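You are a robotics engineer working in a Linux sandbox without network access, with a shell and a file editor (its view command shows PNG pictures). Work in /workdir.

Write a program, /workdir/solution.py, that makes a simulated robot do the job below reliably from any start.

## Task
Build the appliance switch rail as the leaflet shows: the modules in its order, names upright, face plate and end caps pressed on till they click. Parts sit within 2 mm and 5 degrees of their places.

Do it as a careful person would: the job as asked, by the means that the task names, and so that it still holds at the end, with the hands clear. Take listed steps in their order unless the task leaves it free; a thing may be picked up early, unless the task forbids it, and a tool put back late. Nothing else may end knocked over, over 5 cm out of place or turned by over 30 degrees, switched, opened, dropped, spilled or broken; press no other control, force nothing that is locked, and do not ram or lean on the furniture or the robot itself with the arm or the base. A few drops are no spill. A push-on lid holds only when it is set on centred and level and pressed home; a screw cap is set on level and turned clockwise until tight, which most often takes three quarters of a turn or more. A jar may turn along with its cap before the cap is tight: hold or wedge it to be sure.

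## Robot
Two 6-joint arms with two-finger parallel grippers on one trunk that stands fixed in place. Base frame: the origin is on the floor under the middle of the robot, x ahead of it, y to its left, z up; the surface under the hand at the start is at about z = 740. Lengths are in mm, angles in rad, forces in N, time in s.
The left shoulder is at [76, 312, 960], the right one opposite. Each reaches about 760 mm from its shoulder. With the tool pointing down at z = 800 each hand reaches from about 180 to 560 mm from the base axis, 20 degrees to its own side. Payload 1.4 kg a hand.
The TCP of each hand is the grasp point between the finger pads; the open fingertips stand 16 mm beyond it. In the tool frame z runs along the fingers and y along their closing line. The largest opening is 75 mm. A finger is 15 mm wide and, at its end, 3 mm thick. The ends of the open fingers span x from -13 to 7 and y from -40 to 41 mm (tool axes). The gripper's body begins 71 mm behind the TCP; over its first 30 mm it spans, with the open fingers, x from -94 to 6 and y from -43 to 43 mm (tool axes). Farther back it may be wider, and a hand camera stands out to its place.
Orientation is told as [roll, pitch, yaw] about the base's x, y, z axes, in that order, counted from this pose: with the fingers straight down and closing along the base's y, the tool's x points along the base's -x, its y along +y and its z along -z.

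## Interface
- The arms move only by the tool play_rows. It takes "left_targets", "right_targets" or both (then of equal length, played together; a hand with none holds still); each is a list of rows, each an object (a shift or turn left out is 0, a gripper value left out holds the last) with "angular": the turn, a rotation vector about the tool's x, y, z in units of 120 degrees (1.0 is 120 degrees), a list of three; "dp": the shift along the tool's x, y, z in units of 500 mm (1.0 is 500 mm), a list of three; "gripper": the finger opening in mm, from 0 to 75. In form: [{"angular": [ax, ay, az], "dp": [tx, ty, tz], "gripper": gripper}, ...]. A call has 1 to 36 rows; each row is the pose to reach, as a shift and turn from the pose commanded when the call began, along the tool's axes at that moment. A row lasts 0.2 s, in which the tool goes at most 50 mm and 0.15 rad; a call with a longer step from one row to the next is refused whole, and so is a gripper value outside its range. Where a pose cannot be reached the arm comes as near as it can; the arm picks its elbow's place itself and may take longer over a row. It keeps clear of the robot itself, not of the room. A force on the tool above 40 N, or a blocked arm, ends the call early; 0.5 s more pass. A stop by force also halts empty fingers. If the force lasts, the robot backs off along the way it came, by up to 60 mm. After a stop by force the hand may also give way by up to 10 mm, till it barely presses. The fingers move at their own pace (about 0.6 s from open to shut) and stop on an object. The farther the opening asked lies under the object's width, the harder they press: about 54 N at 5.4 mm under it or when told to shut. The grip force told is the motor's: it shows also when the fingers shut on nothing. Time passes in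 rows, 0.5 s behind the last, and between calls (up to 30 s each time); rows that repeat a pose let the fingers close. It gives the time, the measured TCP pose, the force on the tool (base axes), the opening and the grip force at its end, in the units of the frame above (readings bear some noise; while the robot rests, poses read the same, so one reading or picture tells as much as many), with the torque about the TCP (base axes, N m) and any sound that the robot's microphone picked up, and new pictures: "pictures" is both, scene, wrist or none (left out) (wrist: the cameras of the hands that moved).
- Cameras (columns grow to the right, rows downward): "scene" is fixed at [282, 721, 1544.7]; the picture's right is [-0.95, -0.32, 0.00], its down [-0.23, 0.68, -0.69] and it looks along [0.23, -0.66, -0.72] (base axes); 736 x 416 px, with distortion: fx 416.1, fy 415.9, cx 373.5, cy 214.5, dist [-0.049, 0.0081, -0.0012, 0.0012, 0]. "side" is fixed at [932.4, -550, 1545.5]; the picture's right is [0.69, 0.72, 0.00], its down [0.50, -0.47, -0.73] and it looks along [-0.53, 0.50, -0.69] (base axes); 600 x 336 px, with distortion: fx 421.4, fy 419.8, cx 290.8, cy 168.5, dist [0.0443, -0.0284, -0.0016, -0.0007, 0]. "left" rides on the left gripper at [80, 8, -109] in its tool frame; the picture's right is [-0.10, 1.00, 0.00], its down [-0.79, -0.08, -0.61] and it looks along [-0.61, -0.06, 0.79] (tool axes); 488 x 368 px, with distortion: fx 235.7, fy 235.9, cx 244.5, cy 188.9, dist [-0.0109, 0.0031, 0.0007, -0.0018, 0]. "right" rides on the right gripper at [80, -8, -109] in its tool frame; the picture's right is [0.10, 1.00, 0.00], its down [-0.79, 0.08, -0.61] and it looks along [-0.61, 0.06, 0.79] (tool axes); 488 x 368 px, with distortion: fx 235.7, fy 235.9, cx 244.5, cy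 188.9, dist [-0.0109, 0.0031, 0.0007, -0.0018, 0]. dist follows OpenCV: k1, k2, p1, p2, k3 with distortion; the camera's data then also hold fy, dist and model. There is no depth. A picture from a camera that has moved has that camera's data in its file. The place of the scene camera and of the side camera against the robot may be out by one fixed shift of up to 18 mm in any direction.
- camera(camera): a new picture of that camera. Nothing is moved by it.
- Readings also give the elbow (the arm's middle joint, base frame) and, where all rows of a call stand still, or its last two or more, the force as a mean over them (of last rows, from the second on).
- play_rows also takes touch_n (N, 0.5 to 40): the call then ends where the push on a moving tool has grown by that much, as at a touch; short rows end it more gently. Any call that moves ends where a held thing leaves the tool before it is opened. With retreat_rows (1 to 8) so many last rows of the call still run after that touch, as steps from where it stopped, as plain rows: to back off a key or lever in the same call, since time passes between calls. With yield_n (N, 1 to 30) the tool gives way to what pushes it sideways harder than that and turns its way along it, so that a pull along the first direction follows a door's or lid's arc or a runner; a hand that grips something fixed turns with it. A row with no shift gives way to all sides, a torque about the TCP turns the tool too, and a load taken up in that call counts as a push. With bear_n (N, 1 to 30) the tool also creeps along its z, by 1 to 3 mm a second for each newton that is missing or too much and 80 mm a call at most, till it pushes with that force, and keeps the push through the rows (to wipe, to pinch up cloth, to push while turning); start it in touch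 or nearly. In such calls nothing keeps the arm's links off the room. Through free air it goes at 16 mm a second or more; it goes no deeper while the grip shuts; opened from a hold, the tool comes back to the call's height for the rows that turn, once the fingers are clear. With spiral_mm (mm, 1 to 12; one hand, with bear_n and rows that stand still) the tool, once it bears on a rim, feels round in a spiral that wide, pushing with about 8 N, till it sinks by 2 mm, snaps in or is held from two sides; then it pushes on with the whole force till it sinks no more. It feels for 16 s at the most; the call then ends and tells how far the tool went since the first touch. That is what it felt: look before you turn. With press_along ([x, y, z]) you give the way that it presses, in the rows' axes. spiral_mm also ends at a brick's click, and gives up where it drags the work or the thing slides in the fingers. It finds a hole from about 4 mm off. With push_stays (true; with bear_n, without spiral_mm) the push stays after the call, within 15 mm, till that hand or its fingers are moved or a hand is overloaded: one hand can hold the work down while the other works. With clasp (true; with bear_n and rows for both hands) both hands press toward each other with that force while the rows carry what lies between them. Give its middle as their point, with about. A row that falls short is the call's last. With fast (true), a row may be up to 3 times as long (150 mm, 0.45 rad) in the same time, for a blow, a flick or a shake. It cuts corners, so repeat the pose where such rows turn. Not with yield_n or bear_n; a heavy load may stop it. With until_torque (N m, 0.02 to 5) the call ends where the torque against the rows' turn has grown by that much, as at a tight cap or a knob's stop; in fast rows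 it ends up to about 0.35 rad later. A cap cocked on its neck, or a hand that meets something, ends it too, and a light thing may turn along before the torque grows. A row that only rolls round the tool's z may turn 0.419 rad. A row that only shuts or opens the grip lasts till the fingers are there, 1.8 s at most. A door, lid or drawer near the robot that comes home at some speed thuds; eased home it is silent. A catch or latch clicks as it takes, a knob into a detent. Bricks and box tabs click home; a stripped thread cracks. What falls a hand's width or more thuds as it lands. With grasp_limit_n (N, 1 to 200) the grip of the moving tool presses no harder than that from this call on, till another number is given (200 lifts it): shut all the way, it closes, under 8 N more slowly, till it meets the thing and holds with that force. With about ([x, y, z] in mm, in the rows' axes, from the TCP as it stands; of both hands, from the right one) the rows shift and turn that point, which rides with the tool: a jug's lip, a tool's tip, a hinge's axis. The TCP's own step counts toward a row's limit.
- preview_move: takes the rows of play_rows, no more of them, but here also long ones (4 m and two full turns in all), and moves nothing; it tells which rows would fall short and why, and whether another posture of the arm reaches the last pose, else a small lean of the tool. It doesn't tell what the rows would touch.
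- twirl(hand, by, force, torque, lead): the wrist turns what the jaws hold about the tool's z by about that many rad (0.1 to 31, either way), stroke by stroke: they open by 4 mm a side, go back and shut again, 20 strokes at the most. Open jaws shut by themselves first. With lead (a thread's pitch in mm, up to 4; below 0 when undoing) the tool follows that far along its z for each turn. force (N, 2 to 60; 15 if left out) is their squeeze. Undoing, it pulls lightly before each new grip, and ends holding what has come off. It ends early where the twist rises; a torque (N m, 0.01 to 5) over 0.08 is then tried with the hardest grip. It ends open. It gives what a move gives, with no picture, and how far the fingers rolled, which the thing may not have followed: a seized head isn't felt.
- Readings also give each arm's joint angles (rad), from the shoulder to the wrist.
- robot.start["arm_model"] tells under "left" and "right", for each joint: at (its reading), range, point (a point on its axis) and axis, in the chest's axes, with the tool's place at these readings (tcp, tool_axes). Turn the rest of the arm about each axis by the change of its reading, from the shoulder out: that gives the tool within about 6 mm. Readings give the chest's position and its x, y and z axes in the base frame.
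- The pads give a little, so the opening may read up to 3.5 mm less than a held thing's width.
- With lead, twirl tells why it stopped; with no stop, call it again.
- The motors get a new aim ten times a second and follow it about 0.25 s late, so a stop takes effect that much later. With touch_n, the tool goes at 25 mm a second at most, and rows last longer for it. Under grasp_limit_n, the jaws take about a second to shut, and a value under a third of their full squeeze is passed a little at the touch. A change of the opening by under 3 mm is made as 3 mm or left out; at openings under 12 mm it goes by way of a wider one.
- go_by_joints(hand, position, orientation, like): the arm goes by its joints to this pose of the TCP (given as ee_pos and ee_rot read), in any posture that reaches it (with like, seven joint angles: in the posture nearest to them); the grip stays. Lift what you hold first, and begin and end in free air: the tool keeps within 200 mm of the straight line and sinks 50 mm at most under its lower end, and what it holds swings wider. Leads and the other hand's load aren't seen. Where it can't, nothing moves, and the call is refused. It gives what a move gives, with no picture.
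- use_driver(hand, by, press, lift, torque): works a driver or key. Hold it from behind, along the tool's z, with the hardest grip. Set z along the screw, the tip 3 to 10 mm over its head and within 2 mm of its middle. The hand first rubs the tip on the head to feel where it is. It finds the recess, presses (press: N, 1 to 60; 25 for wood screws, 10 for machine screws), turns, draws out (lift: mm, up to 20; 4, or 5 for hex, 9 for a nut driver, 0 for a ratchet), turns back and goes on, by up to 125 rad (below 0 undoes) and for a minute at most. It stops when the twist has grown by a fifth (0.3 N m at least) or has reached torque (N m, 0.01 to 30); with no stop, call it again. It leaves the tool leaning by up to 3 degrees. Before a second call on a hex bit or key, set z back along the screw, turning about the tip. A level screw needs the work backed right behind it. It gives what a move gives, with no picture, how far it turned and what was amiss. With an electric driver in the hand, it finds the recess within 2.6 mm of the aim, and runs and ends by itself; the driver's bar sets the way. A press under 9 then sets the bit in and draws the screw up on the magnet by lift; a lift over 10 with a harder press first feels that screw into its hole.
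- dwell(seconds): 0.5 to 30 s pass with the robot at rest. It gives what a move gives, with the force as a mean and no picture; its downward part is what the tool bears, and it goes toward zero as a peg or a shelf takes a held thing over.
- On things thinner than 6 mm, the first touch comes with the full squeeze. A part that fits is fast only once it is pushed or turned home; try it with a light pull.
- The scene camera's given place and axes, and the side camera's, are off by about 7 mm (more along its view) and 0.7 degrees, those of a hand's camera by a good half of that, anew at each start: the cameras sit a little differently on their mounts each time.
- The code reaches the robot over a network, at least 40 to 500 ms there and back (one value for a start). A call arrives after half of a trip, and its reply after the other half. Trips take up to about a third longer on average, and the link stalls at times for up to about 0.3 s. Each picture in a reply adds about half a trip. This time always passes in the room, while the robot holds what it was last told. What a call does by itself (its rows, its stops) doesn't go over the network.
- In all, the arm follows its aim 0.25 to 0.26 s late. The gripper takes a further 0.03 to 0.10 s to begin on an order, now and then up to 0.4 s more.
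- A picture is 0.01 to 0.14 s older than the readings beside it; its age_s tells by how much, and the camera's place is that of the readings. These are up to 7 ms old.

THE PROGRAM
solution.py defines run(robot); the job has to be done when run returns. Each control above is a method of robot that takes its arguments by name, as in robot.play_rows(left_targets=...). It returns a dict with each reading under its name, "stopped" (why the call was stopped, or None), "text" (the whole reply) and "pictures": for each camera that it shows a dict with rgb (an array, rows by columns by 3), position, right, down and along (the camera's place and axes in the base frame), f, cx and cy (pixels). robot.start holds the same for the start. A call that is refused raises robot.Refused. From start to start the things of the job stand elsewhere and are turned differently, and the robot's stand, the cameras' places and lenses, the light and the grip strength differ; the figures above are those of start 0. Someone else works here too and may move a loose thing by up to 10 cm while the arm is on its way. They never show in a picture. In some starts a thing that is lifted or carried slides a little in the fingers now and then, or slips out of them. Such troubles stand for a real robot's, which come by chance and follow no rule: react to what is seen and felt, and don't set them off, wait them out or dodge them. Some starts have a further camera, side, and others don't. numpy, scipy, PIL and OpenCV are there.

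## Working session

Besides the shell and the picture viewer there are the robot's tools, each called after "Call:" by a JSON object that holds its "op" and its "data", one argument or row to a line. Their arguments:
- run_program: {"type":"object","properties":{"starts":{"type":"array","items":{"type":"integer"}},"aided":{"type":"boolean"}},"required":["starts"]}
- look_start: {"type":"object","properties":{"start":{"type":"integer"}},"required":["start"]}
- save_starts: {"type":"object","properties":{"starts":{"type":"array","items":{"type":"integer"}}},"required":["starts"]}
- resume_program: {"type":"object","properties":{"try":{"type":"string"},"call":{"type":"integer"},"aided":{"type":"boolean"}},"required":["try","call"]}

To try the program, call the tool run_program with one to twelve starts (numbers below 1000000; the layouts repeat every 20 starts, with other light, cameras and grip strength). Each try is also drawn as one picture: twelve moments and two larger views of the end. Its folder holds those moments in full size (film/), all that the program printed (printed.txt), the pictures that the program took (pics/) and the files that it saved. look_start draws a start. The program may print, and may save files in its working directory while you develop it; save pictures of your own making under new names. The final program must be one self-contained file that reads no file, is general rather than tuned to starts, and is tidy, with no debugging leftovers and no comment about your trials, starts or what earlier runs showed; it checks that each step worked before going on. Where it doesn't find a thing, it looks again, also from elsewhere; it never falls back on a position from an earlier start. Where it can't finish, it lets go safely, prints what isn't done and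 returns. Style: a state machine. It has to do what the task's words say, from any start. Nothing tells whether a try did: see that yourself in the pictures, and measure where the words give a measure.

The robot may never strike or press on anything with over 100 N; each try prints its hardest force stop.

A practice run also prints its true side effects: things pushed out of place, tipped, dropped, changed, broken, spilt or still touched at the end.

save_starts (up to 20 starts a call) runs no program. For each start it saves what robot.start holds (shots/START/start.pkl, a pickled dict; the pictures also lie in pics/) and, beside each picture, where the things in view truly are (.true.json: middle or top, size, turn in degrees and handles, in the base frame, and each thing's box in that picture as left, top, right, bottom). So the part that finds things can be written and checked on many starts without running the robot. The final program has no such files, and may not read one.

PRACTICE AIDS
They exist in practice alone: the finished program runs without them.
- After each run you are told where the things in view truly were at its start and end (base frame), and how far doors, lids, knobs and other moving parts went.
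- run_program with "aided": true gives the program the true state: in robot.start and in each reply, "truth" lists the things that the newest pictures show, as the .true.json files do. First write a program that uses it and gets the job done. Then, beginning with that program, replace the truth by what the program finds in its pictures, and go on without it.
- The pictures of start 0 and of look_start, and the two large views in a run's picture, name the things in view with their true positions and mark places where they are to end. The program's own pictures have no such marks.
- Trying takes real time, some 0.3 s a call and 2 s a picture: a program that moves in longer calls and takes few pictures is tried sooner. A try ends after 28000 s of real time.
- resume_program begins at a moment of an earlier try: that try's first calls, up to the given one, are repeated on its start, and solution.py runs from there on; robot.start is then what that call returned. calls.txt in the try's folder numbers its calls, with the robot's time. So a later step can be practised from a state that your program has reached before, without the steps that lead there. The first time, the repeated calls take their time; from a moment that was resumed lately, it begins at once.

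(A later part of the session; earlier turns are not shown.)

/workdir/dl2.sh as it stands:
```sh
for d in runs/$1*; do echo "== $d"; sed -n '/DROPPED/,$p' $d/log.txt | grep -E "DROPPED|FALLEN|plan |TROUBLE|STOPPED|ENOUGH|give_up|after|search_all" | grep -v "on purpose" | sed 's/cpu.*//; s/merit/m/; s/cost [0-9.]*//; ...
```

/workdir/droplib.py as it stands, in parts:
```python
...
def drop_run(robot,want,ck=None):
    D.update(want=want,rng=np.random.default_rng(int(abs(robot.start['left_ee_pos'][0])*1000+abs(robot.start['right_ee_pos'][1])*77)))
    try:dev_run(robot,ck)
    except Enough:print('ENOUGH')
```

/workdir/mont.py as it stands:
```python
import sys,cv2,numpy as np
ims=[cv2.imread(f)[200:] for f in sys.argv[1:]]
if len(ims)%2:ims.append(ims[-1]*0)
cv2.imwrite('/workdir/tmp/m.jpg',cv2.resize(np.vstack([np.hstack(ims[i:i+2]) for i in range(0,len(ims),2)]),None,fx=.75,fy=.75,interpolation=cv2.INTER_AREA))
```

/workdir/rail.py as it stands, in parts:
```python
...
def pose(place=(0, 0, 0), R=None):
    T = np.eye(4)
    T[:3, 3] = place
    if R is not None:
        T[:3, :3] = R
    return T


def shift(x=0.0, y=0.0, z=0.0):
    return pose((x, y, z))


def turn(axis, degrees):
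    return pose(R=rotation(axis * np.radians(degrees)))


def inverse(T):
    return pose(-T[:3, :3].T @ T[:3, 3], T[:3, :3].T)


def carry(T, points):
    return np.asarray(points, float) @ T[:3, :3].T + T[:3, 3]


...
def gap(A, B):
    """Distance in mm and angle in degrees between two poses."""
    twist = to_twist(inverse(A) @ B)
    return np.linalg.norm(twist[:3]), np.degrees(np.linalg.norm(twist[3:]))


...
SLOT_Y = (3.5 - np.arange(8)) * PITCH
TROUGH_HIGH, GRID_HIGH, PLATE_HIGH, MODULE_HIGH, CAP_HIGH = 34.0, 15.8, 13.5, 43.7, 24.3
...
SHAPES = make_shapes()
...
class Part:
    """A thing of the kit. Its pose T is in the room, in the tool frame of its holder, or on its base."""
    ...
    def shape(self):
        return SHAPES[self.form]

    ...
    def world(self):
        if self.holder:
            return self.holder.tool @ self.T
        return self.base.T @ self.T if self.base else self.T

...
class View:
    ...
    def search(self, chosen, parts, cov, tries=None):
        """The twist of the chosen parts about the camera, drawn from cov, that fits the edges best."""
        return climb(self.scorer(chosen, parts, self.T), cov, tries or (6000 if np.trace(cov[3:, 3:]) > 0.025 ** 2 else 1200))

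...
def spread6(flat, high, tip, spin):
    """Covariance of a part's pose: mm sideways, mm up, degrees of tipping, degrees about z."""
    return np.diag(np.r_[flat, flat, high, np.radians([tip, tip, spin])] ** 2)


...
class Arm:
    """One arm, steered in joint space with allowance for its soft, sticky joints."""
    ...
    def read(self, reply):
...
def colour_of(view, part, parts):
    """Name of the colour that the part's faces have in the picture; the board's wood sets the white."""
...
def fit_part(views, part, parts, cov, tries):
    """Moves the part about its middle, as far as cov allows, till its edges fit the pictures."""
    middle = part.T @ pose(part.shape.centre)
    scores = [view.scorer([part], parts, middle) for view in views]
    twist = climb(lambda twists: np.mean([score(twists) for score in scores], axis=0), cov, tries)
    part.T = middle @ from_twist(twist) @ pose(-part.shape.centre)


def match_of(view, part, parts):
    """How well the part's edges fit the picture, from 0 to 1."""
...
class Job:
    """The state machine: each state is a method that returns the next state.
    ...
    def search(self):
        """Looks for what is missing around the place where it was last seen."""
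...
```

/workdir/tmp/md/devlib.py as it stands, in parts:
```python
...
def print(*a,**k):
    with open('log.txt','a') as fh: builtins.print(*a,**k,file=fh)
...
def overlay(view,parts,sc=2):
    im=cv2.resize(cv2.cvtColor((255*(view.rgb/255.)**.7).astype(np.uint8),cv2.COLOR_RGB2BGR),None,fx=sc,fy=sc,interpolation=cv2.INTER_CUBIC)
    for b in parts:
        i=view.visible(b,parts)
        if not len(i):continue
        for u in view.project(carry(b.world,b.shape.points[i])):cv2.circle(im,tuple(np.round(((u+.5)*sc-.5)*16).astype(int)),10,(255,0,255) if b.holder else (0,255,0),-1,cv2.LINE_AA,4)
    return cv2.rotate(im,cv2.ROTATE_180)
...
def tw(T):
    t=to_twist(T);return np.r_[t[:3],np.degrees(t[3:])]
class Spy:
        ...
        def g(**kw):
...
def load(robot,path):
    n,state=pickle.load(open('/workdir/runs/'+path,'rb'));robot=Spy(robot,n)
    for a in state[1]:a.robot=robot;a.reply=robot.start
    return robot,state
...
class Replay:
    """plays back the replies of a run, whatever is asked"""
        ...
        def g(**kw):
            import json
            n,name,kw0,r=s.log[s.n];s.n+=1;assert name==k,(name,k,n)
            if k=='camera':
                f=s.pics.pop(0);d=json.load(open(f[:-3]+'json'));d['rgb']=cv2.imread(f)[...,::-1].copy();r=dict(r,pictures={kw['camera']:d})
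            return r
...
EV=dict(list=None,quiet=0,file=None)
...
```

```bash
cd /workdir; bash dl2.sh 053 | cut -c1-130 | grep -v "^ after" | awk '/^==/{on=($0!~/5018/)} on' | head -150
```

```text
== runs/053_start5014
 DROPPED red module row 7 w 39
 FALLEN ('on its side', ([320., -28., 753.]), -122, (0.79)) TRUTH [([333.0, -42.0, 753.0], 86)]
 plan red module left m 2.04 at [ 338.3 -35.1 742.3 -4.7 -3.5 -122. ] [397.6 -2.4 752. 35.2 -84.9 35.2] 
 plan red module left m 0.85 at [390.6 -8.2 740.9 0. -0. 134.2] 
 DROPPED green module row 7 w 35
 plan green module right m 0.80 at [485.3 -20.4 780.3 0. 0. 0. ] 
 TROUBLE the green module isn't where it was
 FALLEN ('module', ([475., -32., 815.]), 1, (0.75)) TRUTH [([487.0, -47.0, 816.0], 0)]
 plan green module right m 0.85 at [487.9 -47.6 794. -1.4 -0.3 0.9] 
 DROPPED fuse row 8 w 33
 plan fuse left m 0.85 at [485.4 52.6 780.4 0. -0. -0.3] 
 TROUBLE the fuse isn't where it was
 FALLEN ('on its side', ([672., 32., 763.]), -114, (0.57)) TRUTH [([683.0, 17.0, 765.0], 86)]
 plan fuse left m 1.21 at [ 688.8 25.4 752.7 -1.8 -4. -113.8] [ 390. 45. 741. -5.4 -2.2 -134.9] 
 plan fuse left m 2.45 at [ 394.8 40.5 741.9 -5.4 -2.3 -135.3] [397.6 -2.4 752. 35.2 -84.9 35.2] 
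 plan fuse left m 0.85 at [390.6 -9.2 741. -0. -0. 134.7] 
 DROPPED fuse row 14 w 33
 plan fuse left m 0.75 at [486.8 9.2 780.5 0. -0. 0.1] 
 TROUBLE the fuse isn't where it was
 FALLEN None TRUTH [([483.0, -1.0, 810.0], 27)]
 FALLEN ('module', ([470., 14., 811.]), -1, (0.75)) TRUTH [([483.0, -1.0, 810.0], 27)]
 plan fuse right m 0.75 at [ 568.3 -325.4 752.4 -0.1 0. -1.3] 
 TROUBLE the right hand doesn't get into place with the fuse
 TROUBLE the right hand doesn't get into place with the fuse
 TROUBLE the fuse isn't where it was
 [call 403 ] STOPPED stopped in row 3 (right hand): the force on the tool passed its limit at 40 N (the readings are from after th
== runs/053_start5015
 DROPPED blue module row 7 w 35
 FALLEN ('on its side', ([609., 329., 763.]), 26, (0.82)) TRUTH [([611.0, 319.0, 765.0], 86)]
 plan blue module left m 1.46 at [603.1 315.1 752.5 1.9 -1.3 26.1] [390. -75. 741. -3.6 -3.6 -89.9] 
 plan blue module right m 2.41 at [395.8 -75.4 741.5 -3.6 -3.6 -91.1] [397.6 -67.4 752. 35.2 -84.9 35.2] 
 plan blue module left m 0.85 at [391. -75. 740.5 -0. -0. 133.4] 
 plan blue module left m 0.85 at [390.7 -75. 740.6 0. -0. -46.7] 
 DROPPED green module row 8 w 35
 plan green module right m 0.81 at [485.1 -20.1 780.2 0. -0. 0.1] 
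 TROUBLE the green module isn't where it was
 FALLEN ('on its edge', ([530., -18., 767.]), 11, (0.5)) TRUTH [([480.0, -24.0, 804.0], 42)]
 TROUBLE the green module has fallen where it can't be got at
 FALLEN None TRUTH [([480.0, -24.0, 804.0], 42)]
 FALLEN None TRUTH [([480.0, -24.0, 804.0], 42)]
## give_up call 266 t=None green module
Giving up: can't find: green module
== runs/053_start5016
 DROPPED red module row 12 w 33
 FALLEN ('module', ([390., -85., 763.]), 0, (0.69)) TRUTH [([382.0, -78.0, 762.0], 0)]
 plan red module left m 0.85 at [382.3 -77.9 741.4 -0.1 -0.8 -0.6] 
 DROPPED blue module row 7 w 35
 FALLEN ('on its side', ([614., 315., 764.]), 5, (0.88)) TRUTH [([613.0, 318.0, 765.0], 86)]
 plan blue module left m 1.47 at [603. 317.2 753.9 0.5 -1.5 4.4] [390. -75. 741. -3.6 -3.6 -89.9] 
 plan blue module right m 2.41 at [392.3 -74.5 741.4 -3.6 -3.6 -89.7] [397.6 -67.4 752. 35.2 -84.9 35.2] 
 plan blue module left m 0.85 at [392.3 -73.9 740.5 0. -0. 133.7] 
 plan blue module left m 0.85 at [391.8 -73.9 740.6 0. 0. -45.9] 
 DROPPED yellow module row 10 w 35
 plan yellow module left m 0.80 at [486.4 27.2 780.2 -0. 0. -0.3] 
 TROUBLE the yellow module isn't where it was
 FALLEN ('on its side', ([594., 27., 764.]), 73, (0.64)) TRUTH [([587.0, 31.0, 765.0], 86)]
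 plan yellow module left m 1.52 at [585. 22.3 753.3 2.8 -4. 71.8] [390. -10. 741. 5.4 -2.2 134.9] 
 plan yellow module right m 2.55 at [391.1 -10.4 741.6 5.4 -2.3 134.7] [397.6 -2.4 752. 35.2 -84.9 35.2] 
 plan yellow module left m 0.83 at [393.6 -8. 740.6 -0. -0. 135.3] 
 DROPPED green module row 9 w 33
 plan green module right m 0.80 at [487.2 -19. 780.2 -0. 0. -0. ] 
 TROUBLE the green module isn't where it was
 FALLEN None TRUTH [([483.0, -32.0, 805.0], 58)]
 FALLEN None TRUTH [([483.0, -32.0, 805.0], 58)]
## give_up call 309 t=None green module
Giving up: can't find: green module
== runs/053_start5017
 DROPPED red module row 9 w 33
 FALLEN ('on its side', ([396., -54., 753.]), 89, (0.86)) TRUTH [([399.0, -46.0, 753.0], 86)]
 plan red module right m 1.63 at [400.3 -54.7 741.6 2.9 -4. 90. ] [390. -75. 741. 5.4 -2.2 134.9] 
 [call 82 ] STOPPED stopped in row 16 (right hand): the held thing left the tool; the commanded pose is now the measured one
 TROUBLE the right arm was stopped: stopped in row 16 (right hand): the held thing left the tool; the commanded pose is now the me
 FALLEN ('module', ([406., -92., 762.]), 45, (0.8)) TRUTH [([411.0, -84.0, 762.0], 0)]
 plan red module left m 0.78 at [410.6 -83.4 740.5 0.6 -0. 46.2] 
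 DROPPED blue module row 8 w 33
 FALLEN ('on its side', ([583., 192., 764.]), -32, (0.86)) TRUTH [([582.0, 203.0, 765.0], 86)]
 plan blue module left m 1.54 at [574.3 207.8 752.9 -0.6 -2.4 -30.8] [390. -75. 741. -3.6 -3.6 -89.9] 
 plan blue module right m 2.41 at [392.4 -73.9 741.4 -3.6 -3.6 -89.6] [397.6 -67.4 752. 35.2 -84.9 35.2] 
 plan blue module left m 0.85 at [392.6 -72.7 740.5 -0. -0. 133.5] 
 DROPPED yellow module row 12 w 39
 plan yellow module left m 0.78 at [487.8 26.1 780.2 0. -0. 0.1] 
 TROUBLE the yellow module isn't where it was
 FALLEN ('on its side', ([480., 40., 806.]), 110, (0.83)) TRUTH [([483.0, 50.0, 806.0], 90)]
 plan yellow module left m 1.61 at [485.7 40.4 795.9 2.6 3.4 111. ] [390. -10. 741. 5.4 -2.2 134.9] 
 plan yellow module right m 2.54 at [391.2 -6.8 741.6 5.4 -2.3 135.3] [397.6 -2.4 752. 35.2 -84.9 35.2] 
 plan yellow module left m 0.83 at [392.7 -7.4 740.6 -0. -0. 133.7] 
 plan yellow module left m 0.84 at [391.9 -8.2 740.8 0. -0. -46. ] 
 DROPPED fuse row 12 w 39
 plan fuse left m 0.85 at [486.9 109.7 780.4 0. -0. -0.1] 
 DROPPED fuse row 6 w 35
 FALLEN ('module', ([ 489., -234., 773.]), -5, (0.67)) TRUTH []
 plan fuse right m 0.68 at [ 496.6 -224.4 752.3 -0.4 -1.5 -3.6] 
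== runs/053_start5019
 DROPPED green module row 9 w 35
 plan green module right m 0.85 at [485.1 -20.7 780.2 0. -0. -0.1] 
 TROUBLE the green module isn't where it was
 FALLEN ('on its side', ([485., -53., 806.]), -117, (0.75)) TRUTH [([482.0, -47.0, 806.0], 90)]
 plan green module right m 1.63 at [ 486.2 -39.1 795.3 -4.1 2.5 -117. ] [ 390. -10. 741. -5.4 -2.2 -134.9] 
 plan green module left m 2.46 at [ 390.2 -12.2 741.6 -5.4 -2.2 -135.5] [397.6 -2.4 752. 35.2 -84.9 35.2] 
 plan green module left m 0.69 at [390.1 -9.4 740.7 -0. -0. 134.1] 
 DROPPED fuse row 6 w 39
 FALLEN ('on its edge', ([473., 312., 772.]), -125, (0.68)) TRUTH [([471.0, 315.0, 772.0], 83)]
 plan fuse left m 1.60 at [ 475.7 322.8 753.5 -7.6 -4.1 -124.8] [ 390.1 45.1 741.5 -8.5 -3.5 -134.8] 
 plan fuse left m 2.50 at [ 390.2 46.3 742. -8.5 -3.6 -136.6] [390. 27.4 752. -69.3 -69.3 -69.3] 
 plan fuse right m 0.57 at [ 493.1 -290.8 752.5 -0. 0. -0.7] 
 DROPPED fuse row 14 w 35
 plan fuse right m 0.85 at [475.7 -37.5 780.3 0. -0. -12.2] 
 TROUBLE the fuse isn't where it was
 FALLEN ('on its side', ([415., 57., 758.]), -127, (0.81)) TRUTH [([413.0, 62.0, 757.0], 105)]
 plan fuse left m 1.65 at [ 419.1 72.6 750.4 9.8 16. -125.6] [ 390. 45. 741. -5.4 -2.2 -134.9] 
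 plan fuse left m 2.45 at [ 390.1 45.9 741.6 -5.4 -2.3 -135.1] [397.6 -2.4 752. 35.2 -84.9 35.2] 
 plan fuse left m 0.43 at [392.4 -7.7 740.8 0. -0. 135.1] 
== runs/053_start5020
 DROPPED red module row 8 w 33
 FALLEN ('module', ([ 422., -115., 762.]), -1, (0.78)) TRUTH [([417.0, -114.0, 762.0], 0)]
 plan red module left m 0.63 at [ 417.7 -114. 740.2 -0.1 -0.1 -1.9] 
 DROPPED blue module row 11 w 35
 plan blue module left m 0.85 at [487.2 79.6 780.4 0. 0. 0.1] 
 TROUBLE the blue module isn't where it was
 FALLEN None TRUTH [([525.0, 222.0, 776.0], 113)]
 FALLEN None TRUTH [([525.0, 222.0, 776.0], 113)]
## give_up call 176 t=None blue module
Giving up: can't find: blue module
== runs/053_start5021
 DROPPED green module row 6 w 33
 plan green module left m 0.75 at [486.9 -16.5 780.3 -0. -0. 0.3] 
 TROUBLE the green module isn't where it was
 FALLEN ('module', ([477., -94., 815.]), 25, (0.85)) TRUTH [([498.0, -64.0, 816.0], 0)]
 plan green module left m 0.46 at [498.4 -63.3 793.8 -0.3 0.1 24. ] 
 TROUBLE the green module isn't where it was
 FALLEN ('module', ([479., -98., 815.]), 24, (0.8)) TRUTH [([500.0, -69.0, 816.0], 0)]
 plan green module right m 1.65 at [500.4 -68. 794.2 -0.4 0.6 22.7] [390. -75. 740. -0. -0. 45.] 
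 TROUBLE the right hand doesn't get into place with the green module
 plan green module right m 1.65 at [500.6 -67.8 794.6 -0.4 0.5 22.2] [390. -75. 740. 0. 0. 0.] 
 plan green module left m 0.75 at [391.3 -76.1 740.5 0. 0. -0.4] 
 DROPPED fuse row 10 w 39
 plan fuse left m 0.85 at [487.4 110.3 780.4 -0. -0. -0.2] 
 TROUBLE the fuse isn't where it was
 FALLEN ('on its edge', ([491., 193., 773.]), 153, (0.65)) TRUTH [([517.0, 222.0, 772.0], 83)]
 plan fuse left m 1.60 at [525.3 218.9 755.4 4.4 -2. 151.5] [390.1 -10.1 741.5 8.5 -3.5 134.8] 
 plan fuse right m 2.50 at [389.4 -7.5 742.4 8.4 -3.5 134.2] [390. 7.6 752. 69.3 -69.3 69.3] 
 plan fuse left m 0.85 at [493.2 265.5 752.7 0.3 0.2 7. ] 
 DROPPED fuse row 8 w 35
 FALLEN ('on its side', ([ 514., -169., 764.]), -151, (0.8)) TRUTH [([534.0, -140.0, 765.0], 86)]
 plan fuse right m 1.59 at [ 542.4 -134.9 753.8 -4.7 -1.2 -151.5] [ 390. -10. 741. -5.4 -2.2 -134.9] 
 plan fuse left m 2.41 at [ 391.1 -11.9 741.7 -5.4 -2.2 -134.9] [400.7 -10. 752. 0. -90. -0. ] 
 plan fuse left m 0.85 at [394.9 -11.1 740.8 -0. -0. 90. ] 
 DROPPED fuse row 6 w 39
 FALLEN ('on its head', ([ 565., -296., 766.]), 79, (0.64)) TRUTH [([587.0, -267.0, 772.0], 83)]
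```

```bash
cd /workdir; sed -n '/568.3 -325.4/,$p' runs/053_start5014/log.txt | grep -v "^## choose" | sed 's/board:[0-9]*\/[0-9.]* //; s/cpu.*//; s/  */ /g' | cut -c1-210 | head -75
```

```text
 plan fuse right merit 0.75 cost 0.100 at [ 568.3 -325.4 752.4 -0.1 0. -1.3] 
## pick call 362 t=None fuse
look 364 right corr [-1.3 0.7 -2.8 0.3 -0.1 0.3] trough:73/0.53 cap:120/0.93 fuse:144/0.93 
look 366 right corr [-1.4 -0.4 0.7 -0. 0. -0.2] cap:120/0.93 fuse:138/0.83 
look 368 right corr [ 0.3 -0.7 -0.4 0.1 0. -0. ] cap:120/0.93 fuse:134/0.99 
look 370 right corr [-0.1 0.5 0.4 -0.1 -0. -0. ] cap:120/0.93 fuse:133/0.97 
look 372 right corr [ 0.2 -0.3 0.3 0. -0. 0. ] cap:120/0.93 fuse:143/0.94 
## fit call 373 t=824.9 fuse
look 375 right corr [ 0.5 1.2 1.2 -0.3 0.5 -0.1] trough:85/0.72 grid:78/0.99 plate:560/0.77 cap:105/1.00 fuse:91/0.84 red:16/1.00 green:89/0.92 fuse:105/0.81 
look 377 right corr [ 1.4 -1.1 -1.4 0.2 -0. 0.1] trough:77/0.57 grid:81/0.95 plate:654/0.75 cap:105/1.00 fuse:91/0.84 green:89/0.91 fuse:108/0.82 
look 379 right corr [-0.6 0.5 0.1 -0.1 -0. 0. ] trough:80/0.62 grid:84/0.95 plate:671/0.75 cap:105/0.99 fuse:91/0.86 green:89/0.90 fuse:108/0.86 
look 381 right corr [-0.4 0.1 -0.6 -0. -0.1 -0. ] trough:79/0.63 grid:83/0.95 plate:680/0.78 cap:105/1.00 fuse:92/0.76 green:89/0.87 fuse:108/0.94 
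look 383 right corr [-0.1 0.1 0. 0.1 -0. 0.1] trough:76/0.71 grid:80/0.95 plate:685/0.78 cap:105/1.00 fuse:92/0.83 green:89/0.88 fuse:105/0.94 
## recover call 383 t=None fuse
 TROUBLE the right hand doesn't get into place with the fuse
 off [ 4.9 6.4 59.8 2.7 -6.2 -0.2] latched False open 28.8
look 385 right corr [ 0.8 -0.7 2.4 -0. -0.4 -0.1] trough:412/0.83 grid:213/0.84 plate:209/0.99 blue:88/0.76 fuse:83/0.98 yellow:21/0.57 fuse:108/0.88 red:78/0.69 green:53/0.85 fuse:82/0.80 fuse:26/0.96 
## fit call 385 t=None fuse
look 387 right corr [-0.9 1.6 -2.3 0.2 0. 0.3] trough:59/1.00 grid:192/0.91 plate:322/0.78 cap:43/0.98 blue:28/0.71 fuse:22/1.00 fuse:110/0.86 red:27/1.00 green:103/0.77 fuse:29/1.00 fuse:73/0.97 
look 389 right corr [-0.5 1.8 0.8 -0.2 0.1 -0. ] trough:61/1.00 grid:193/0.90 plate:323/0.74 cap:40/1.00 blue:30/0.93 fuse:22/1.00 fuse:110/0.90 red:27/1.00 green:103/0.76 fuse:29/0.86 fuse:70/0.96 
look 391 right corr [ 0. -0.1 -0.1 0. -0. -0. ] trough:62/0.97 grid:195/0.84 plate:319/0.72 cap:37/1.00 blue:30/0.83 fuse:24/1.00 fuse:108/0.88 red:29/1.00 green:102/0.77 fuse:27/1.00 fuse:65/0.98 
look 393 right corr [-0.8 0.1 -0.9 0. -0.1 -0.1] trough:87/1.00 grid:195/0.90 plate:324/0.65 cap:37/1.00 blue:29/0.86 fuse:106/0.85 red:30/1.00 green:102/0.74 fuse:29/1.00 fuse:64/0.94 
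look 395 right corr [ 0.1 -0.2 -0.4 -0. -0. -0. ] trough:64/0.97 grid:195/0.86 plate:323/0.69 cap:35/0.94 blue:30/0.87 fuse:106/0.81 red:29/1.00 green:102/0.75 fuse:29/0.97 fuse:60/0.93 
## recover call 395 t=None fuse
 TROUBLE the right hand doesn't get into place with the fuse
 off [-33. -17.3 48.2 5.1 0.8 -0.2] latched False open 28.8
## fit call 396 t=862.0 fuse
look 398 right corr [ 3.1 -2.2 -1.7 0.3 0.3 0.4] trough:86/0.71 grid:139/0.94 plate:499/0.76 cap:87/1.00 fuse:106/0.89 green:109/0.77 fuse:82/0.32 
look 400 right corr [-4.5 0.4 -3. 0.2 -0.3 -0.5] trough:90/0.72 grid:128/0.88 plate:464/0.74 cap:72/0.96 fuse:107/0.47 green:107/0.79 fuse:85/0.33 
## recover call 400 t=None fuse
 TROUBLE the fuse isn't where it was
 off [-14.1 -13.8 63.9 6.4 -2.7 -0.6] latched False open 28.8
## fit call 400 t=None fuse
look 402 right corr [ 2.8 0.9 3.2 -0.5 0.2 0.2] trough:120/0.80 grid:155/0.88 plate:432/0.76 cap:63/1.00 fuse:107/0.91 green:107/0.84 fuse:84/0.39 
 [call 403 ] STOPPED stopped in row 3 (right hand): the force on the tool passed its limit at 40 N (the readings are from after the stop); the commanded pose is now the measured one
## recover call 403 t=875.2 fuse
 TROUBLE the right arm was stopped: stopped in row 3 (right hand): the force on the tool passed its limit at 40 N (the readings are from after the stop); the commanded pose is now the measured one
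 off [-43.2 -23.5 40.2 1.1 3.8 -0.3] latched False open 28.8
look 407 right corr [ 0.5 -2.2 3.5 -0.1 -0.1 -0.1] trough:356/0.81 grid:206/0.81 plate:279/0.97 blue:89/0.85 fuse:82/0.89 fuse:107/0.77 red:79/0.76 green:60/0.75 fuse:42/0.88 fuse:49/0.84 
## fit call 407 t=None fuse
look 409 right corr [-1.8 1.8 -0.7 0.3 0.3 -0.5] trough:37/0.76 grid:110/0.95 plate:207/0.73 fuse:31/0.90 fuse:97/0.79 red:26/0.81 green:88/0.83 fuse:90/0.43 
look 411 right corr [-0.1 0.9 1.4 -0.1 -0. 0. ] trough:37/0.68 grid:102/0.91 plate:228/0.71 fuse:97/0.75 red:26/0.88 green:100/0.85 fuse:115/0.58 
look 413 right corr [-0.6 0.6 0.2 -0. -0.1 0. ] trough:38/0.61 grid:102/0.90 plate:226/0.73 cap:23/0.61 fuse:96/0.76 red:27/0.81 green:100/0.87 fuse:118/0.58 
look 415 right corr [ 0. 0.7 0.5 0. -0.1 0. ] trough:39/0.56 grid:102/0.82 plate:239/0.69 cap:27/0.74 fuse:98/0.86 red:17/0.94 green:99/0.61 fuse:112/0.59 
look 417 right corr [ 0.5 -0.3 -0.7 -0.1 -0.1 0.1] trough:42/0.00 grid:104/0.44 plate:344/0.68 cap:21/0.57 fuse:105/0.82 green:102/0.39 fuse:117/0.41 
## recover call 417 t=None fuse
 TROUBLE the right hand doesn't get into place with the fuse
 off [-30.5 11.5 36.5 11.4 1.2 2.3] latched False open 28.8
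## fit call 418 t=905.6 fuse
look 420 right corr [-0.1 -0.9 -0.8 -0.3 0.1 0.2] trough:37/0.59 grid:175/0.93 plate:823/0.82 cap:105/0.87 fuse:88/0.85 green:115/0.65 fuse:84/0.44 
look 422 right corr [ 1. 0. 0.3 -0.1 -0. 0. ] trough:37/0.76 grid:174/0.85 plate:812/0.79 cap:105/0.78 fuse:65/0.80 green:102/0.77 fuse:80/0.33 
look 424 right corr [ 0.3 -0.1 0.2 -0. 0. 0. ] trough:29/0.55 grid:155/0.92 plate:823/0.79 cap:62/0.61 fuse:70/0.81 green:115/0.68 fuse:98/0.40 
look 426 right corr [-0.1 -0.5 -0.1 0. 0.1 -0.1] trough:32/0.12 grid:161/0.87 plate:806/0.76 cap:77/0.68 fuse:50/0.74 green:100/0.82 fuse:84/0.25 
look 428 right corr [-0.9 0.9 0.8 -0.1 -0. 0. ] trough:30/0.70 grid:174/0.90 plate:823/0.79 cap:43/0.77 fuse:64/0.78 green:117/0.56 fuse:92/0.33 
## recover call 428 t=None fuse
 TROUBLE the right hand doesn't get into place with the fuse
 off [21.5 6.9 40. 9.5 -9.3 -0.1] latched False open 28.8
## fit call 429 t=923.7 fuse
look 431 right corr [ 0.6 -1.4 -0.7 0.2 0. -0. ] trough:32/0.06 grid:157/0.88 plate:805/0.81 cap:77/0.66 fuse:51/0.69 green:100/0.81 fuse:83/0.23 
look 433 right corr [ 0.8 0.1 0.2 -0. 0. -0. ] trough:32/0.06 grid:162/0.87 plate:823/0.78 cap:44/0.73 fuse:51/0.75 green:100/0.77 fuse:84/0.24 
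look 435 right corr [ 0.2 0.1 0.1 -0. 0. 0. ] trough:29/0.07 grid:159/0.94 plate:816/0.78 fuse:55/0.78 green:112/0.69 fuse:92/0.29 
look 437 right corr [-0.2 0. 0.3 -0. 0. -0. ] trough:28/0.04 grid:151/0.89 plate:806/0.79 fuse:59/0.76 green:115/0.67 fuse:86/0.19 
look 439 right corr [-0.2 -0.1 0.1 0. 0. -0. ] trough:29/0.07 grid:146/0.98 plate:800/0.74 cap:20/0.90 fuse:64/0.81 green:99/0.86 fuse:86/0.14 
look 441 right corr [-1.8 -1.4 -0.7 -0.1 -0.1 -0.2] trough:67/0.66 grid:177/0.94 plate:465/0.74 cap:89/0.88 red:31/0.77 green:91/0.76 fuse:75/0.33 
## release call 441 t=None fuse
 off [ 0.4 -0.1 1.1 -0.4 0.2 0.1] latched False open 28.8
look 444 right corr [1.1 0.7 1.6 0. 0.1 0. ] trough:74/0.68 grid:196/0.92 plate:476/0.76 cap:105/0.85 blue:37/0.70 fuse:62/0.94 fuse:32/0.94 red:70/0.71 green:120/0.78 fuse:106/0.56 
 after [ 0. 0.3 0. -0. -0.3 0.3] 32 0.94
 plan fuse right merit 0.85 cost 0.000 at [489.8 18.1 796.4 34.5 3. -7.4] 
## pick call 444 t=None fuse
look 446 right corr [-0.1 0.5 -0.6 0. -0.1 0.1] trough:141/0.55 grid:152/0.93 plate:823/0.82 cap:105/0.87 blue:35/0.69 fuse:68/1.00 fuse:32/0.94 red:70/0.64 green:101/0.84 fuse:110/0.51 
look 448 right corr [-0.9 -0.5 -0.5 0. 0. -0. ] trough:108/0.42 grid:171/0.99 plate:792/0.76 cap:105/0.87 fuse:25/0.92 fuse:21/1.00 red:44/0.89 green:90/0.81 fuse:97/0.58 
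look 450 right corr [ 0.9 0.3 0.2 0. -0. 0.1] trough:74/0.51 grid:178/0.94 plate:806/0.82 cap:105/0.91 blue:31/0.71 fuse:48/1.00 fuse:19/1.00 red:70/0.77 green:94/0.84 fuse:100/0.37 
## recover call 450 t=None fuse
 TROUBLE the fuse isn't where it was
```

```bash
cd /workdir; sed -n "/on its head/,\$p" runs/053_start5021/log.txt | grep -v "^## choose" | sed 's/board:[0-9]*\/[0-9.]* //; s/cpu.*//; s/  */ /g; s/np.float64//g; s/array//g' | grep -v "^look\|^## \(pick\|recover\)" | cut -c1-230 | head -40; grep -h "left the tool" -B6 runs/05[0-3]*/log.txt runs/04[1-7]*/log.txt | grep -E "^## (fit|put_aside)" | awk '{print $2,$6,$7}' | sort | uniq -c; grep -c "left the tool" runs/03[3-9]*/printed.txt runs/04[089]*/printed.txt | grep -v ":0" | wc -l;  ls -d runs/03[3-9]* runs/04[089]* | wc -l
```

```text
 FALLEN ('on its head', ([ 565., -296., 766.]), 79, (0.64)) TRUTH [([587.0, -267.0, 772.0], 83)]
 missing [] gland 1 [('trough', [483.0, 47.0, 753.0, -0.0], 0.76), ('end cap', [493.0, -355.0, 754.0, -0.0], 0.97), ('end cap', [493.0, 447.0, 754.0, 0.0], 0.0), ('face plate', [388.0, 214.0, 741.0, 0.0], 1.0), ('fuse', [583.0, -2
 plan fuse right merit 1.54 cost 0.037 at [ 583.1 -266.4 744.6 -0.8 -1.9 78.4] [390. -75. 740. 0. 0. 135.] 
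 TROUBLE the right hand doesn't get into place with the fuse
 plan fuse right merit 1.49 cost 0.100 at [ 584.1 -266.1 745.1 -1.2 -0.6 82.9] [390. -75. 740. 0. 0. 135.] 
## put_aside call 512 t=1014.5 fuse
 plan fuse right merit 2.25 cost 0.000 at [387.2 -83. 740.7 -0. -0. 131.1] [368.1 11.9 750.4 90.6 -37.5 108. ] 
 TROUBLE the fingers didn't close on the fuse
 plan fuse left merit 1.67 cost 0.025 at [391.8 -76.2 740.6 -0. -0. 133.8] [390. -75. 740. 0. 0. 135.] 
 TROUBLE the fuse isn't where it was
## search call 539 t=1065.6 fuse
 FALLEN ('on its edge', ([ 373., -108., 760.]), 47, (0.78)) TRUTH [([393.0, -77.0, 760.0], 83)]
 missing [] gland 1 [('trough', [483.0, 47.0, 753.0, -0.0], 0.87), ('end cap', [493.0, -355.0, 754.0, -0.0], 0.95), ('end cap', [493.0, 447.0, 754.0, 0.0], 0.0), ('face plate', [388.0, 214.0, 741.0, 0.0], 0.96), ('fuse', [389.0, -
 plan fuse right merit 1.58 cost 0.025 at [389.1 -81.6 741.9 2.3 -7.8 45.8] [390.1 -75.1 741.5 8.5 -3.5 134.8] 
## put_aside call 553 t=1116.3 fuse
 plan fuse right merit 2.50 cost 0.000 at [391.4 -76.2 742.1 8.5 -3.5 134.4] [390. -57.4 752. 69.3 -69.3 69.3] 
## put_aside call 565 t=1137.8 fuse
 [call 566 ] STOPPED stopped in row 23 (right hand): the held thing left the tool; the commanded pose is now the measured one
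 TROUBLE the right arm was stopped: stopped in row 23 (right hand): the held thing left the tool; the commanded pose is now the measured one
 off [-92.5 -6.7 7.8 69.2 -69.4 69.3] latched False open 0.0
## search call 569 t=1146.7 fuse
 FALLEN ('on its side', ([ 332., -124., 753.]), -179, (0.81)) TRUTH [([353.0, -92.0, 753.0], 86)]
 missing [] gland 1 [('trough', [483.0, 47.0, 753.0, -0.0], 0.84), ('end cap', [493.0, -355.0, 754.0, -0.0], 0.94), ('end cap', [493.0, 447.0, 754.0, 0.0], 0.0), ('face plate', [388.0, 214.0, 741.0, 0.0], 0.94), ('fuse', [361.0, -
 plan fuse left merit 1.62 cost 0.025 at [ 361.2 -91. 742.2 -8.6 -1.7 -179.3] [390. -75. 741. 5.4 -2.2 134.9] 
## put_aside call 585 t=1206.6 fuse
 plan fuse right merit 2.54 cost 0.000 at [391. -77.2 741.8 5.4 -2.2 134.4] [397.6 -67.4 752. 35.2 -84.9 35.2] 
## put_aside call 600 t=1237.5 fuse
 plan fuse left merit 0.68 cost 0.125 at [393.3 -73. 740.8 -0. -0. 134.9] 
## fit call 613 t=1262.5 fuse
## release call 619 t=None fuse
 off [-0.8 -0.6 -0.1 -0.2 0. 0. ] latched False open 28.9
 after [-0.5 -0.1 -0. -0. -0.2 0.1] 80 1.0
 plan face plate left merit 0.85 cost 0.000 at [387.6 213.7 740.9 -0. -0. 0.1] 
## fit call 629 t=1289.8 face plate
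ENOUGH
      1 fit blue module
      1 fit fuse 
      1 fit green module
      1 fit grid 
      1 put_aside fuse 
      4 put_aside grid 
      1 put_aside red module
15
75
```

```bash
cd /workdir; cat md2.py | head -30; python - <<'E'
import pickle,glob
for f in sorted(glob.glob('/workdir/runs/05[1-3]*/drop*.pkl')):
    d=pickle.load(open(f,'rb'));t=[(x['centre'],x['tilt']) for x in d['truth'] or [] if 8<x['tilt']<80 or 95<x['tilt']]
    if t:print(f[14:],len(d['views']),d['missing'],t)
E
```

```text
import os;os.environ['OMP_NUM_THREADS']=os.environ['OPENBLAS_NUM_THREADS']='1'
import pickle,time,numpy as np,cv2
cv2.setNumThreads(1)
from rail import *
from devlib import overlay
def mkview(x):
    v=View(dict(rgb=x['rgb'],f=x['focal'][0],fy=x['focal'][1],cx=x['centre'][0]+.5,cy=x['centre'][1]+.5,dist=x['dist'],right=x['T'][:3,0],down=x['T'][:3,1],along=x['T'][:3,2],position=x['T'][:3,3]))
    v.mask=x['mask'];v.wood_tint=x['wood'];return v
cases=pickle.load(open('tmp/mdrops.pkl','rb'))
FIX={('5003','05'):None,('5003','07'):None,('5005','07'):None,('5006','05'):None,('5007','05'):None,('5007','07'):None}
def setup(d):
    views=[mkview(x) for x in d['views']];parts=[Part(k,T,c) for k,c,T in d['parts']]
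    board=next(p for p in parts if p.kind=='board');others=[p for p in parts if p is not board]
    t=d['t'];c=np.array(t['centre'])-(568,45,752)
    form='module' if t['tilt']<5 else 'on its edge' if t['tilt']==83 else 'on its side' if t['tilt']>84 else 'askew'
    h=42 if c[2]>45 else -12 if (abs(c[0])>125 or abs(c[1])>430) else 0
    return views,board,others,c,form,h
def one(i):
    d=cases[i];views,board,others,c,form,h=setup(d);out=f"{i:2d} {d['missing'][0][1][:3]} {form[-4:]} h{h:3d} "
    if h==42:others=[p for p in others if p.kind not in('grid','trough')]
    for v in views:
        s=''
        for f,flips in(('module',[0]),('on its side',[0,180]),('on its edge',[0,180]),('on its head',[0])):
            cs=[p for fl in flips for p in candidates(v,f,board.T@shift(c[0],c[1],h)@turn(Z,fl),(45,45),others,.3)]
            cs=[p for p in cs if np.linalg.norm(carry(inverse(board.T)@p.T,p.shape.centre)[:2]-c[:2])<25]
            m=max([p.match for p in cs],default=0);s+=('%2d'%(m*100) if m else ' .')+('*' if f==form else ' ')
        out+='| '+s
    return out
if __name__=='__main__':
    from multiprocessing import Pool
```

```bash
cd /workdir; cat > md6.py <<'E'
"""replays the local searches of drop runs and stores what find_fallen gets"""
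import glob,re,copy,ast
from devlib import *
import devlib,rail
Arm.look=devlib._look;EV['quiet']=1
class Got(Exception):pass
def ff(*a):raise Got(a)
rail.find_fallen=ff
out=[]
for run in sorted(r[5:] for r in glob.glob('runs/05[1-3]_*')):
    L=open(f'runs/{run}/log.txt').read().split('\n')
    for i,l in enumerate(L):
        m=re.match(r'## search call (\d+)',l)
        if not m:continue
        nxt=next((x for x in L[i+1:] if x.startswith('##') or 'FALLEN' in x),'')
        if 'FALLEN' not in nxt:continue
        n,job=pickle.load(open(f'runs/{run}/ck{int(m[1]):03d}.pkl','rb'))
        if job.last_seen is None:continue
        rb=Replay(run);rb.n=n;del rb.pics[:sum(e[1]=='camera' for e in rb.log[:n])]
        job.robot=rb;job.trouble=None;job.balked=[]
        for a in job.arms:a.robot=rb;a.reply=next(e[3] for e in rb.log[:n][::-1] if 'left_ee_pos' in e[3])
        try:Job.search(job)
        except Got as g:
            views,colour,plane,half,parts=g.args[0]
            for v in views:v.maps=v.image=None
            for p in parts:p.holder=None
            out.append(dict(run=run,n=n,views=views,colour=colour,plane=plane,parts=parts,board=job.board,truth=ast.literal_eval(nxt.split('TRUTH')[1].strip())))
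        except Exception as e:print(run,n,repr(e))
pickle.dump(out,open('tmp/md6.pkl','wb'))
for i,d in enumerate(out):
    if any(8<t[1]<80 or t[1]>95 for t in d['truth']):print(i,d['run'],d['n'],d['colour'],d['truth'])
print(len(out))
E
time python md6.py
```

```text
0 051_start5010 131 yellow [([480.0, 60.0, 804.0], 41)]
4 052_start5010 127 yellow [([484.0, 55.0, 813.0], 20)]
11 052_start5013 256 pale [([543.0, 88.0, 767.0], 78)]
15 053_start5014 297 pale [([483.0, -1.0, 810.0], 27)]
18 053_start5015 189 green [([480.0, -24.0, 804.0], 42)]
19 053_start5015 202 green [([480.0, -24.0, 804.0], 42)]
23 053_start5016 245 green [([483.0, -32.0, 805.0], 58)]
36 053_start5019 330 pale [([413.0, 62.0, 757.0], 105)]
38 053_start5020 113 blue [([525.0, 222.0, 776.0], 113)]
48
real	0m51.501s
user	1m21.970s
sys	0m0.827s
```

```bash
cd /workdir; cat > md7.py <<'E'
import os;os.environ['OMP_NUM_THREADS']=os.environ['OPENBLAS_NUM_THREADS']='1'
from devlib import *
import sys
cv2.setNumThreads(1)
cases=pickle.load(open('tmp/md6.pkl','rb'))
def prep(d):
    for v in d['views']:v.image=cv2.GaussianBlur(12*np.sqrt(v.rgb.astype(np.float32)+6),(0,0),.6)
    return d['views'],d['colour'],d['plane'],d['parts']
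def tipped(views,colour,parts):
    found=[]
    for grid in [p for p in parts if p.kind=='grid' and p.base]:
        for y,axis,lean in product(SLOT_Y,(X,Y),(-55,-28,28,55)):
            part=Part('module',grid.world@shift(0,y,GRID_HIGH+14)@turn(axis,lean)@pose(-SHAPES['module'].centre),colour)
            if any(o.kind=='module' and gap(o.world,grid.world@shift(0,y))[0]<20 for o in parts):continue
            for cov in(spread6(4,3,9,5),spread6(2.5,2.5,7,4),spread6(1,1,2.5,2)):fit_part(views,part,parts+[part],cov,600)
            m=[match_of(o,part,parts+[part]) for o in views];part.match=sum(m)/(np.count_nonzero(m)+.3);part.m=m
            part.cols=[colour_of(v,part,parts+[part]) for v in views];found.append(part)
    return sorted(found,key=lambda p:-p.match)
def one(i):
    d=cases[i];views,colour,plane,parts=prep(d);t=time.process_time();f=tipped(views,colour,parts);s=f"{i} {colour} {[t for t in d['truth']][:2]} {time.process_time()-t:.0f}s"
    for p in f[:int(os.environ.get('N',3))]:
        L=inverse(d['board'].T)@p.T;s+=f"\n   {(carry(L,p.shape.centre)+(568,45,752)).round()} {tw(L)[3:].round()} {p.match:.2f} {np.round(np.array(p.m)*100)} {p.cols}"
    if f and len(sys.argv)>1:cv2.imwrite(f'tmp/t{i}.jpg',overlay(views[0],parts+f[:1]))
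    return s
from multiprocessing import Pool
for s in Pool(2).imap(one,list(map(int,sys.argv[1:])) or range(len(cases))):print(s,flush=True)
E
python md7.py 0 4 15 18 23 19; python mont.py tmp/t0.jpg tmp/t15.jpg tmp/t18.jpg tmp/t23.jpg
```

```text
0 yellow [([480.0, 60.0, 804.0], 41)] 7s
   [479.  60. 805.] [  2. -36.   2.] 0.76 [91. 78. 80. 76.] ['yellow', 'yellow', 'yellow', 'yellow']
   [480.  60. 805.] [  2. -39.   2.] 0.75 [84. 78. 90. 73.] ['yellow', 'yellow', 'yellow', 'yellow']
   [480.  60. 805.] [  2. -37.   2.] 0.74 [86. 76. 84. 73.] ['yellow', 'yellow', 'yellow', 'yellow']
4 yellow [([484.0, 55.0, 813.0], 20)] 7s
   [484.  56. 814.] [ 12. -15.  -2.] 0.81 [95. 76. 87. 90.] ['yellow', 'yellow', 'yellow', 'yellow']
   [484.  56. 814.] [ 14. -14.  -1.] 0.80 [95. 75. 86. 89.] ['yellow', 'yellow', 'yellow', 'yellow']
   [484.  56. 813.] [ 14. -12.  -0.] 0.74 [86. 68. 70. 93.] ['yellow', 'yellow', 'yellow', 'yellow']
15 pale [([483.0, -1.0, 810.0], 27)] 2s
   [483.  -1. 811.] [26. -0. -2.] 0.73 [76. 86.  0. 79.] ['pale', 'pale', 'pale', 'pale']
   [483.  -1. 811.] [25. -1. -2.] 0.67 [59. 89.  0. 74.] ['pale', 'pale', 'pale', 'pale']
   [480.   7. 810.] [-67.   8.  -3.] 0.35 [32. 48. 30. 39.] ['wood', 'pale', 'wood', 'pale']
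18 green [([480.0, -24.0, 804.0], 42)] 6s
   [481. -25. 804.] [  1. -41.   0.] 0.81 [96. 82. 87. 84.] ['green', 'green', 'green', 'green']
   [481. -24. 803.] [  2. -39.   2.] 0.72 [92. 74. 61. 81.] ['green', 'green', 'green', 'green']
   [480. -24. 803.] [  3. -37.  -1.] 0.71 [96. 73. 57. 81.] ['green', 'green', 'green', 'green']
23 green [([483.0, -32.0, 805.0], 58)] 6s
   [483. -32. 805.] [57. -0. -1.] 0.62 [65. 77. 60. 66.] ['green', 'green', 'green', 'green']
   [484. -32. 805.] [55. -2. -2.] 0.59 [58. 77. 54. 62.] ['green', 'pale', 'green', 'green']
   [481.  64. 785.] [ 22. -18.   2.] 0.43 [53. 44.  0. 43.] ['brown', 'pale', 'pale', 'pale']
19 green [([480.0, -24.0, 804.0], 42)] 7s
   [480. -24. 805.] [  1. -41.   0.] 0.79 [84. 78. 89. 87.] ['green', 'green', 'green', 'green']
   [480. -24. 805.] [  1. -40.  -0.] 0.78 [89. 78. 87. 81.] ['green', 'green', 'green', 'green']
   [479. -23. 804.] [  4. -22.   1.] 0.50 [63. 37. 38. 75.] ['green', 'green', 'green', 'green']
```

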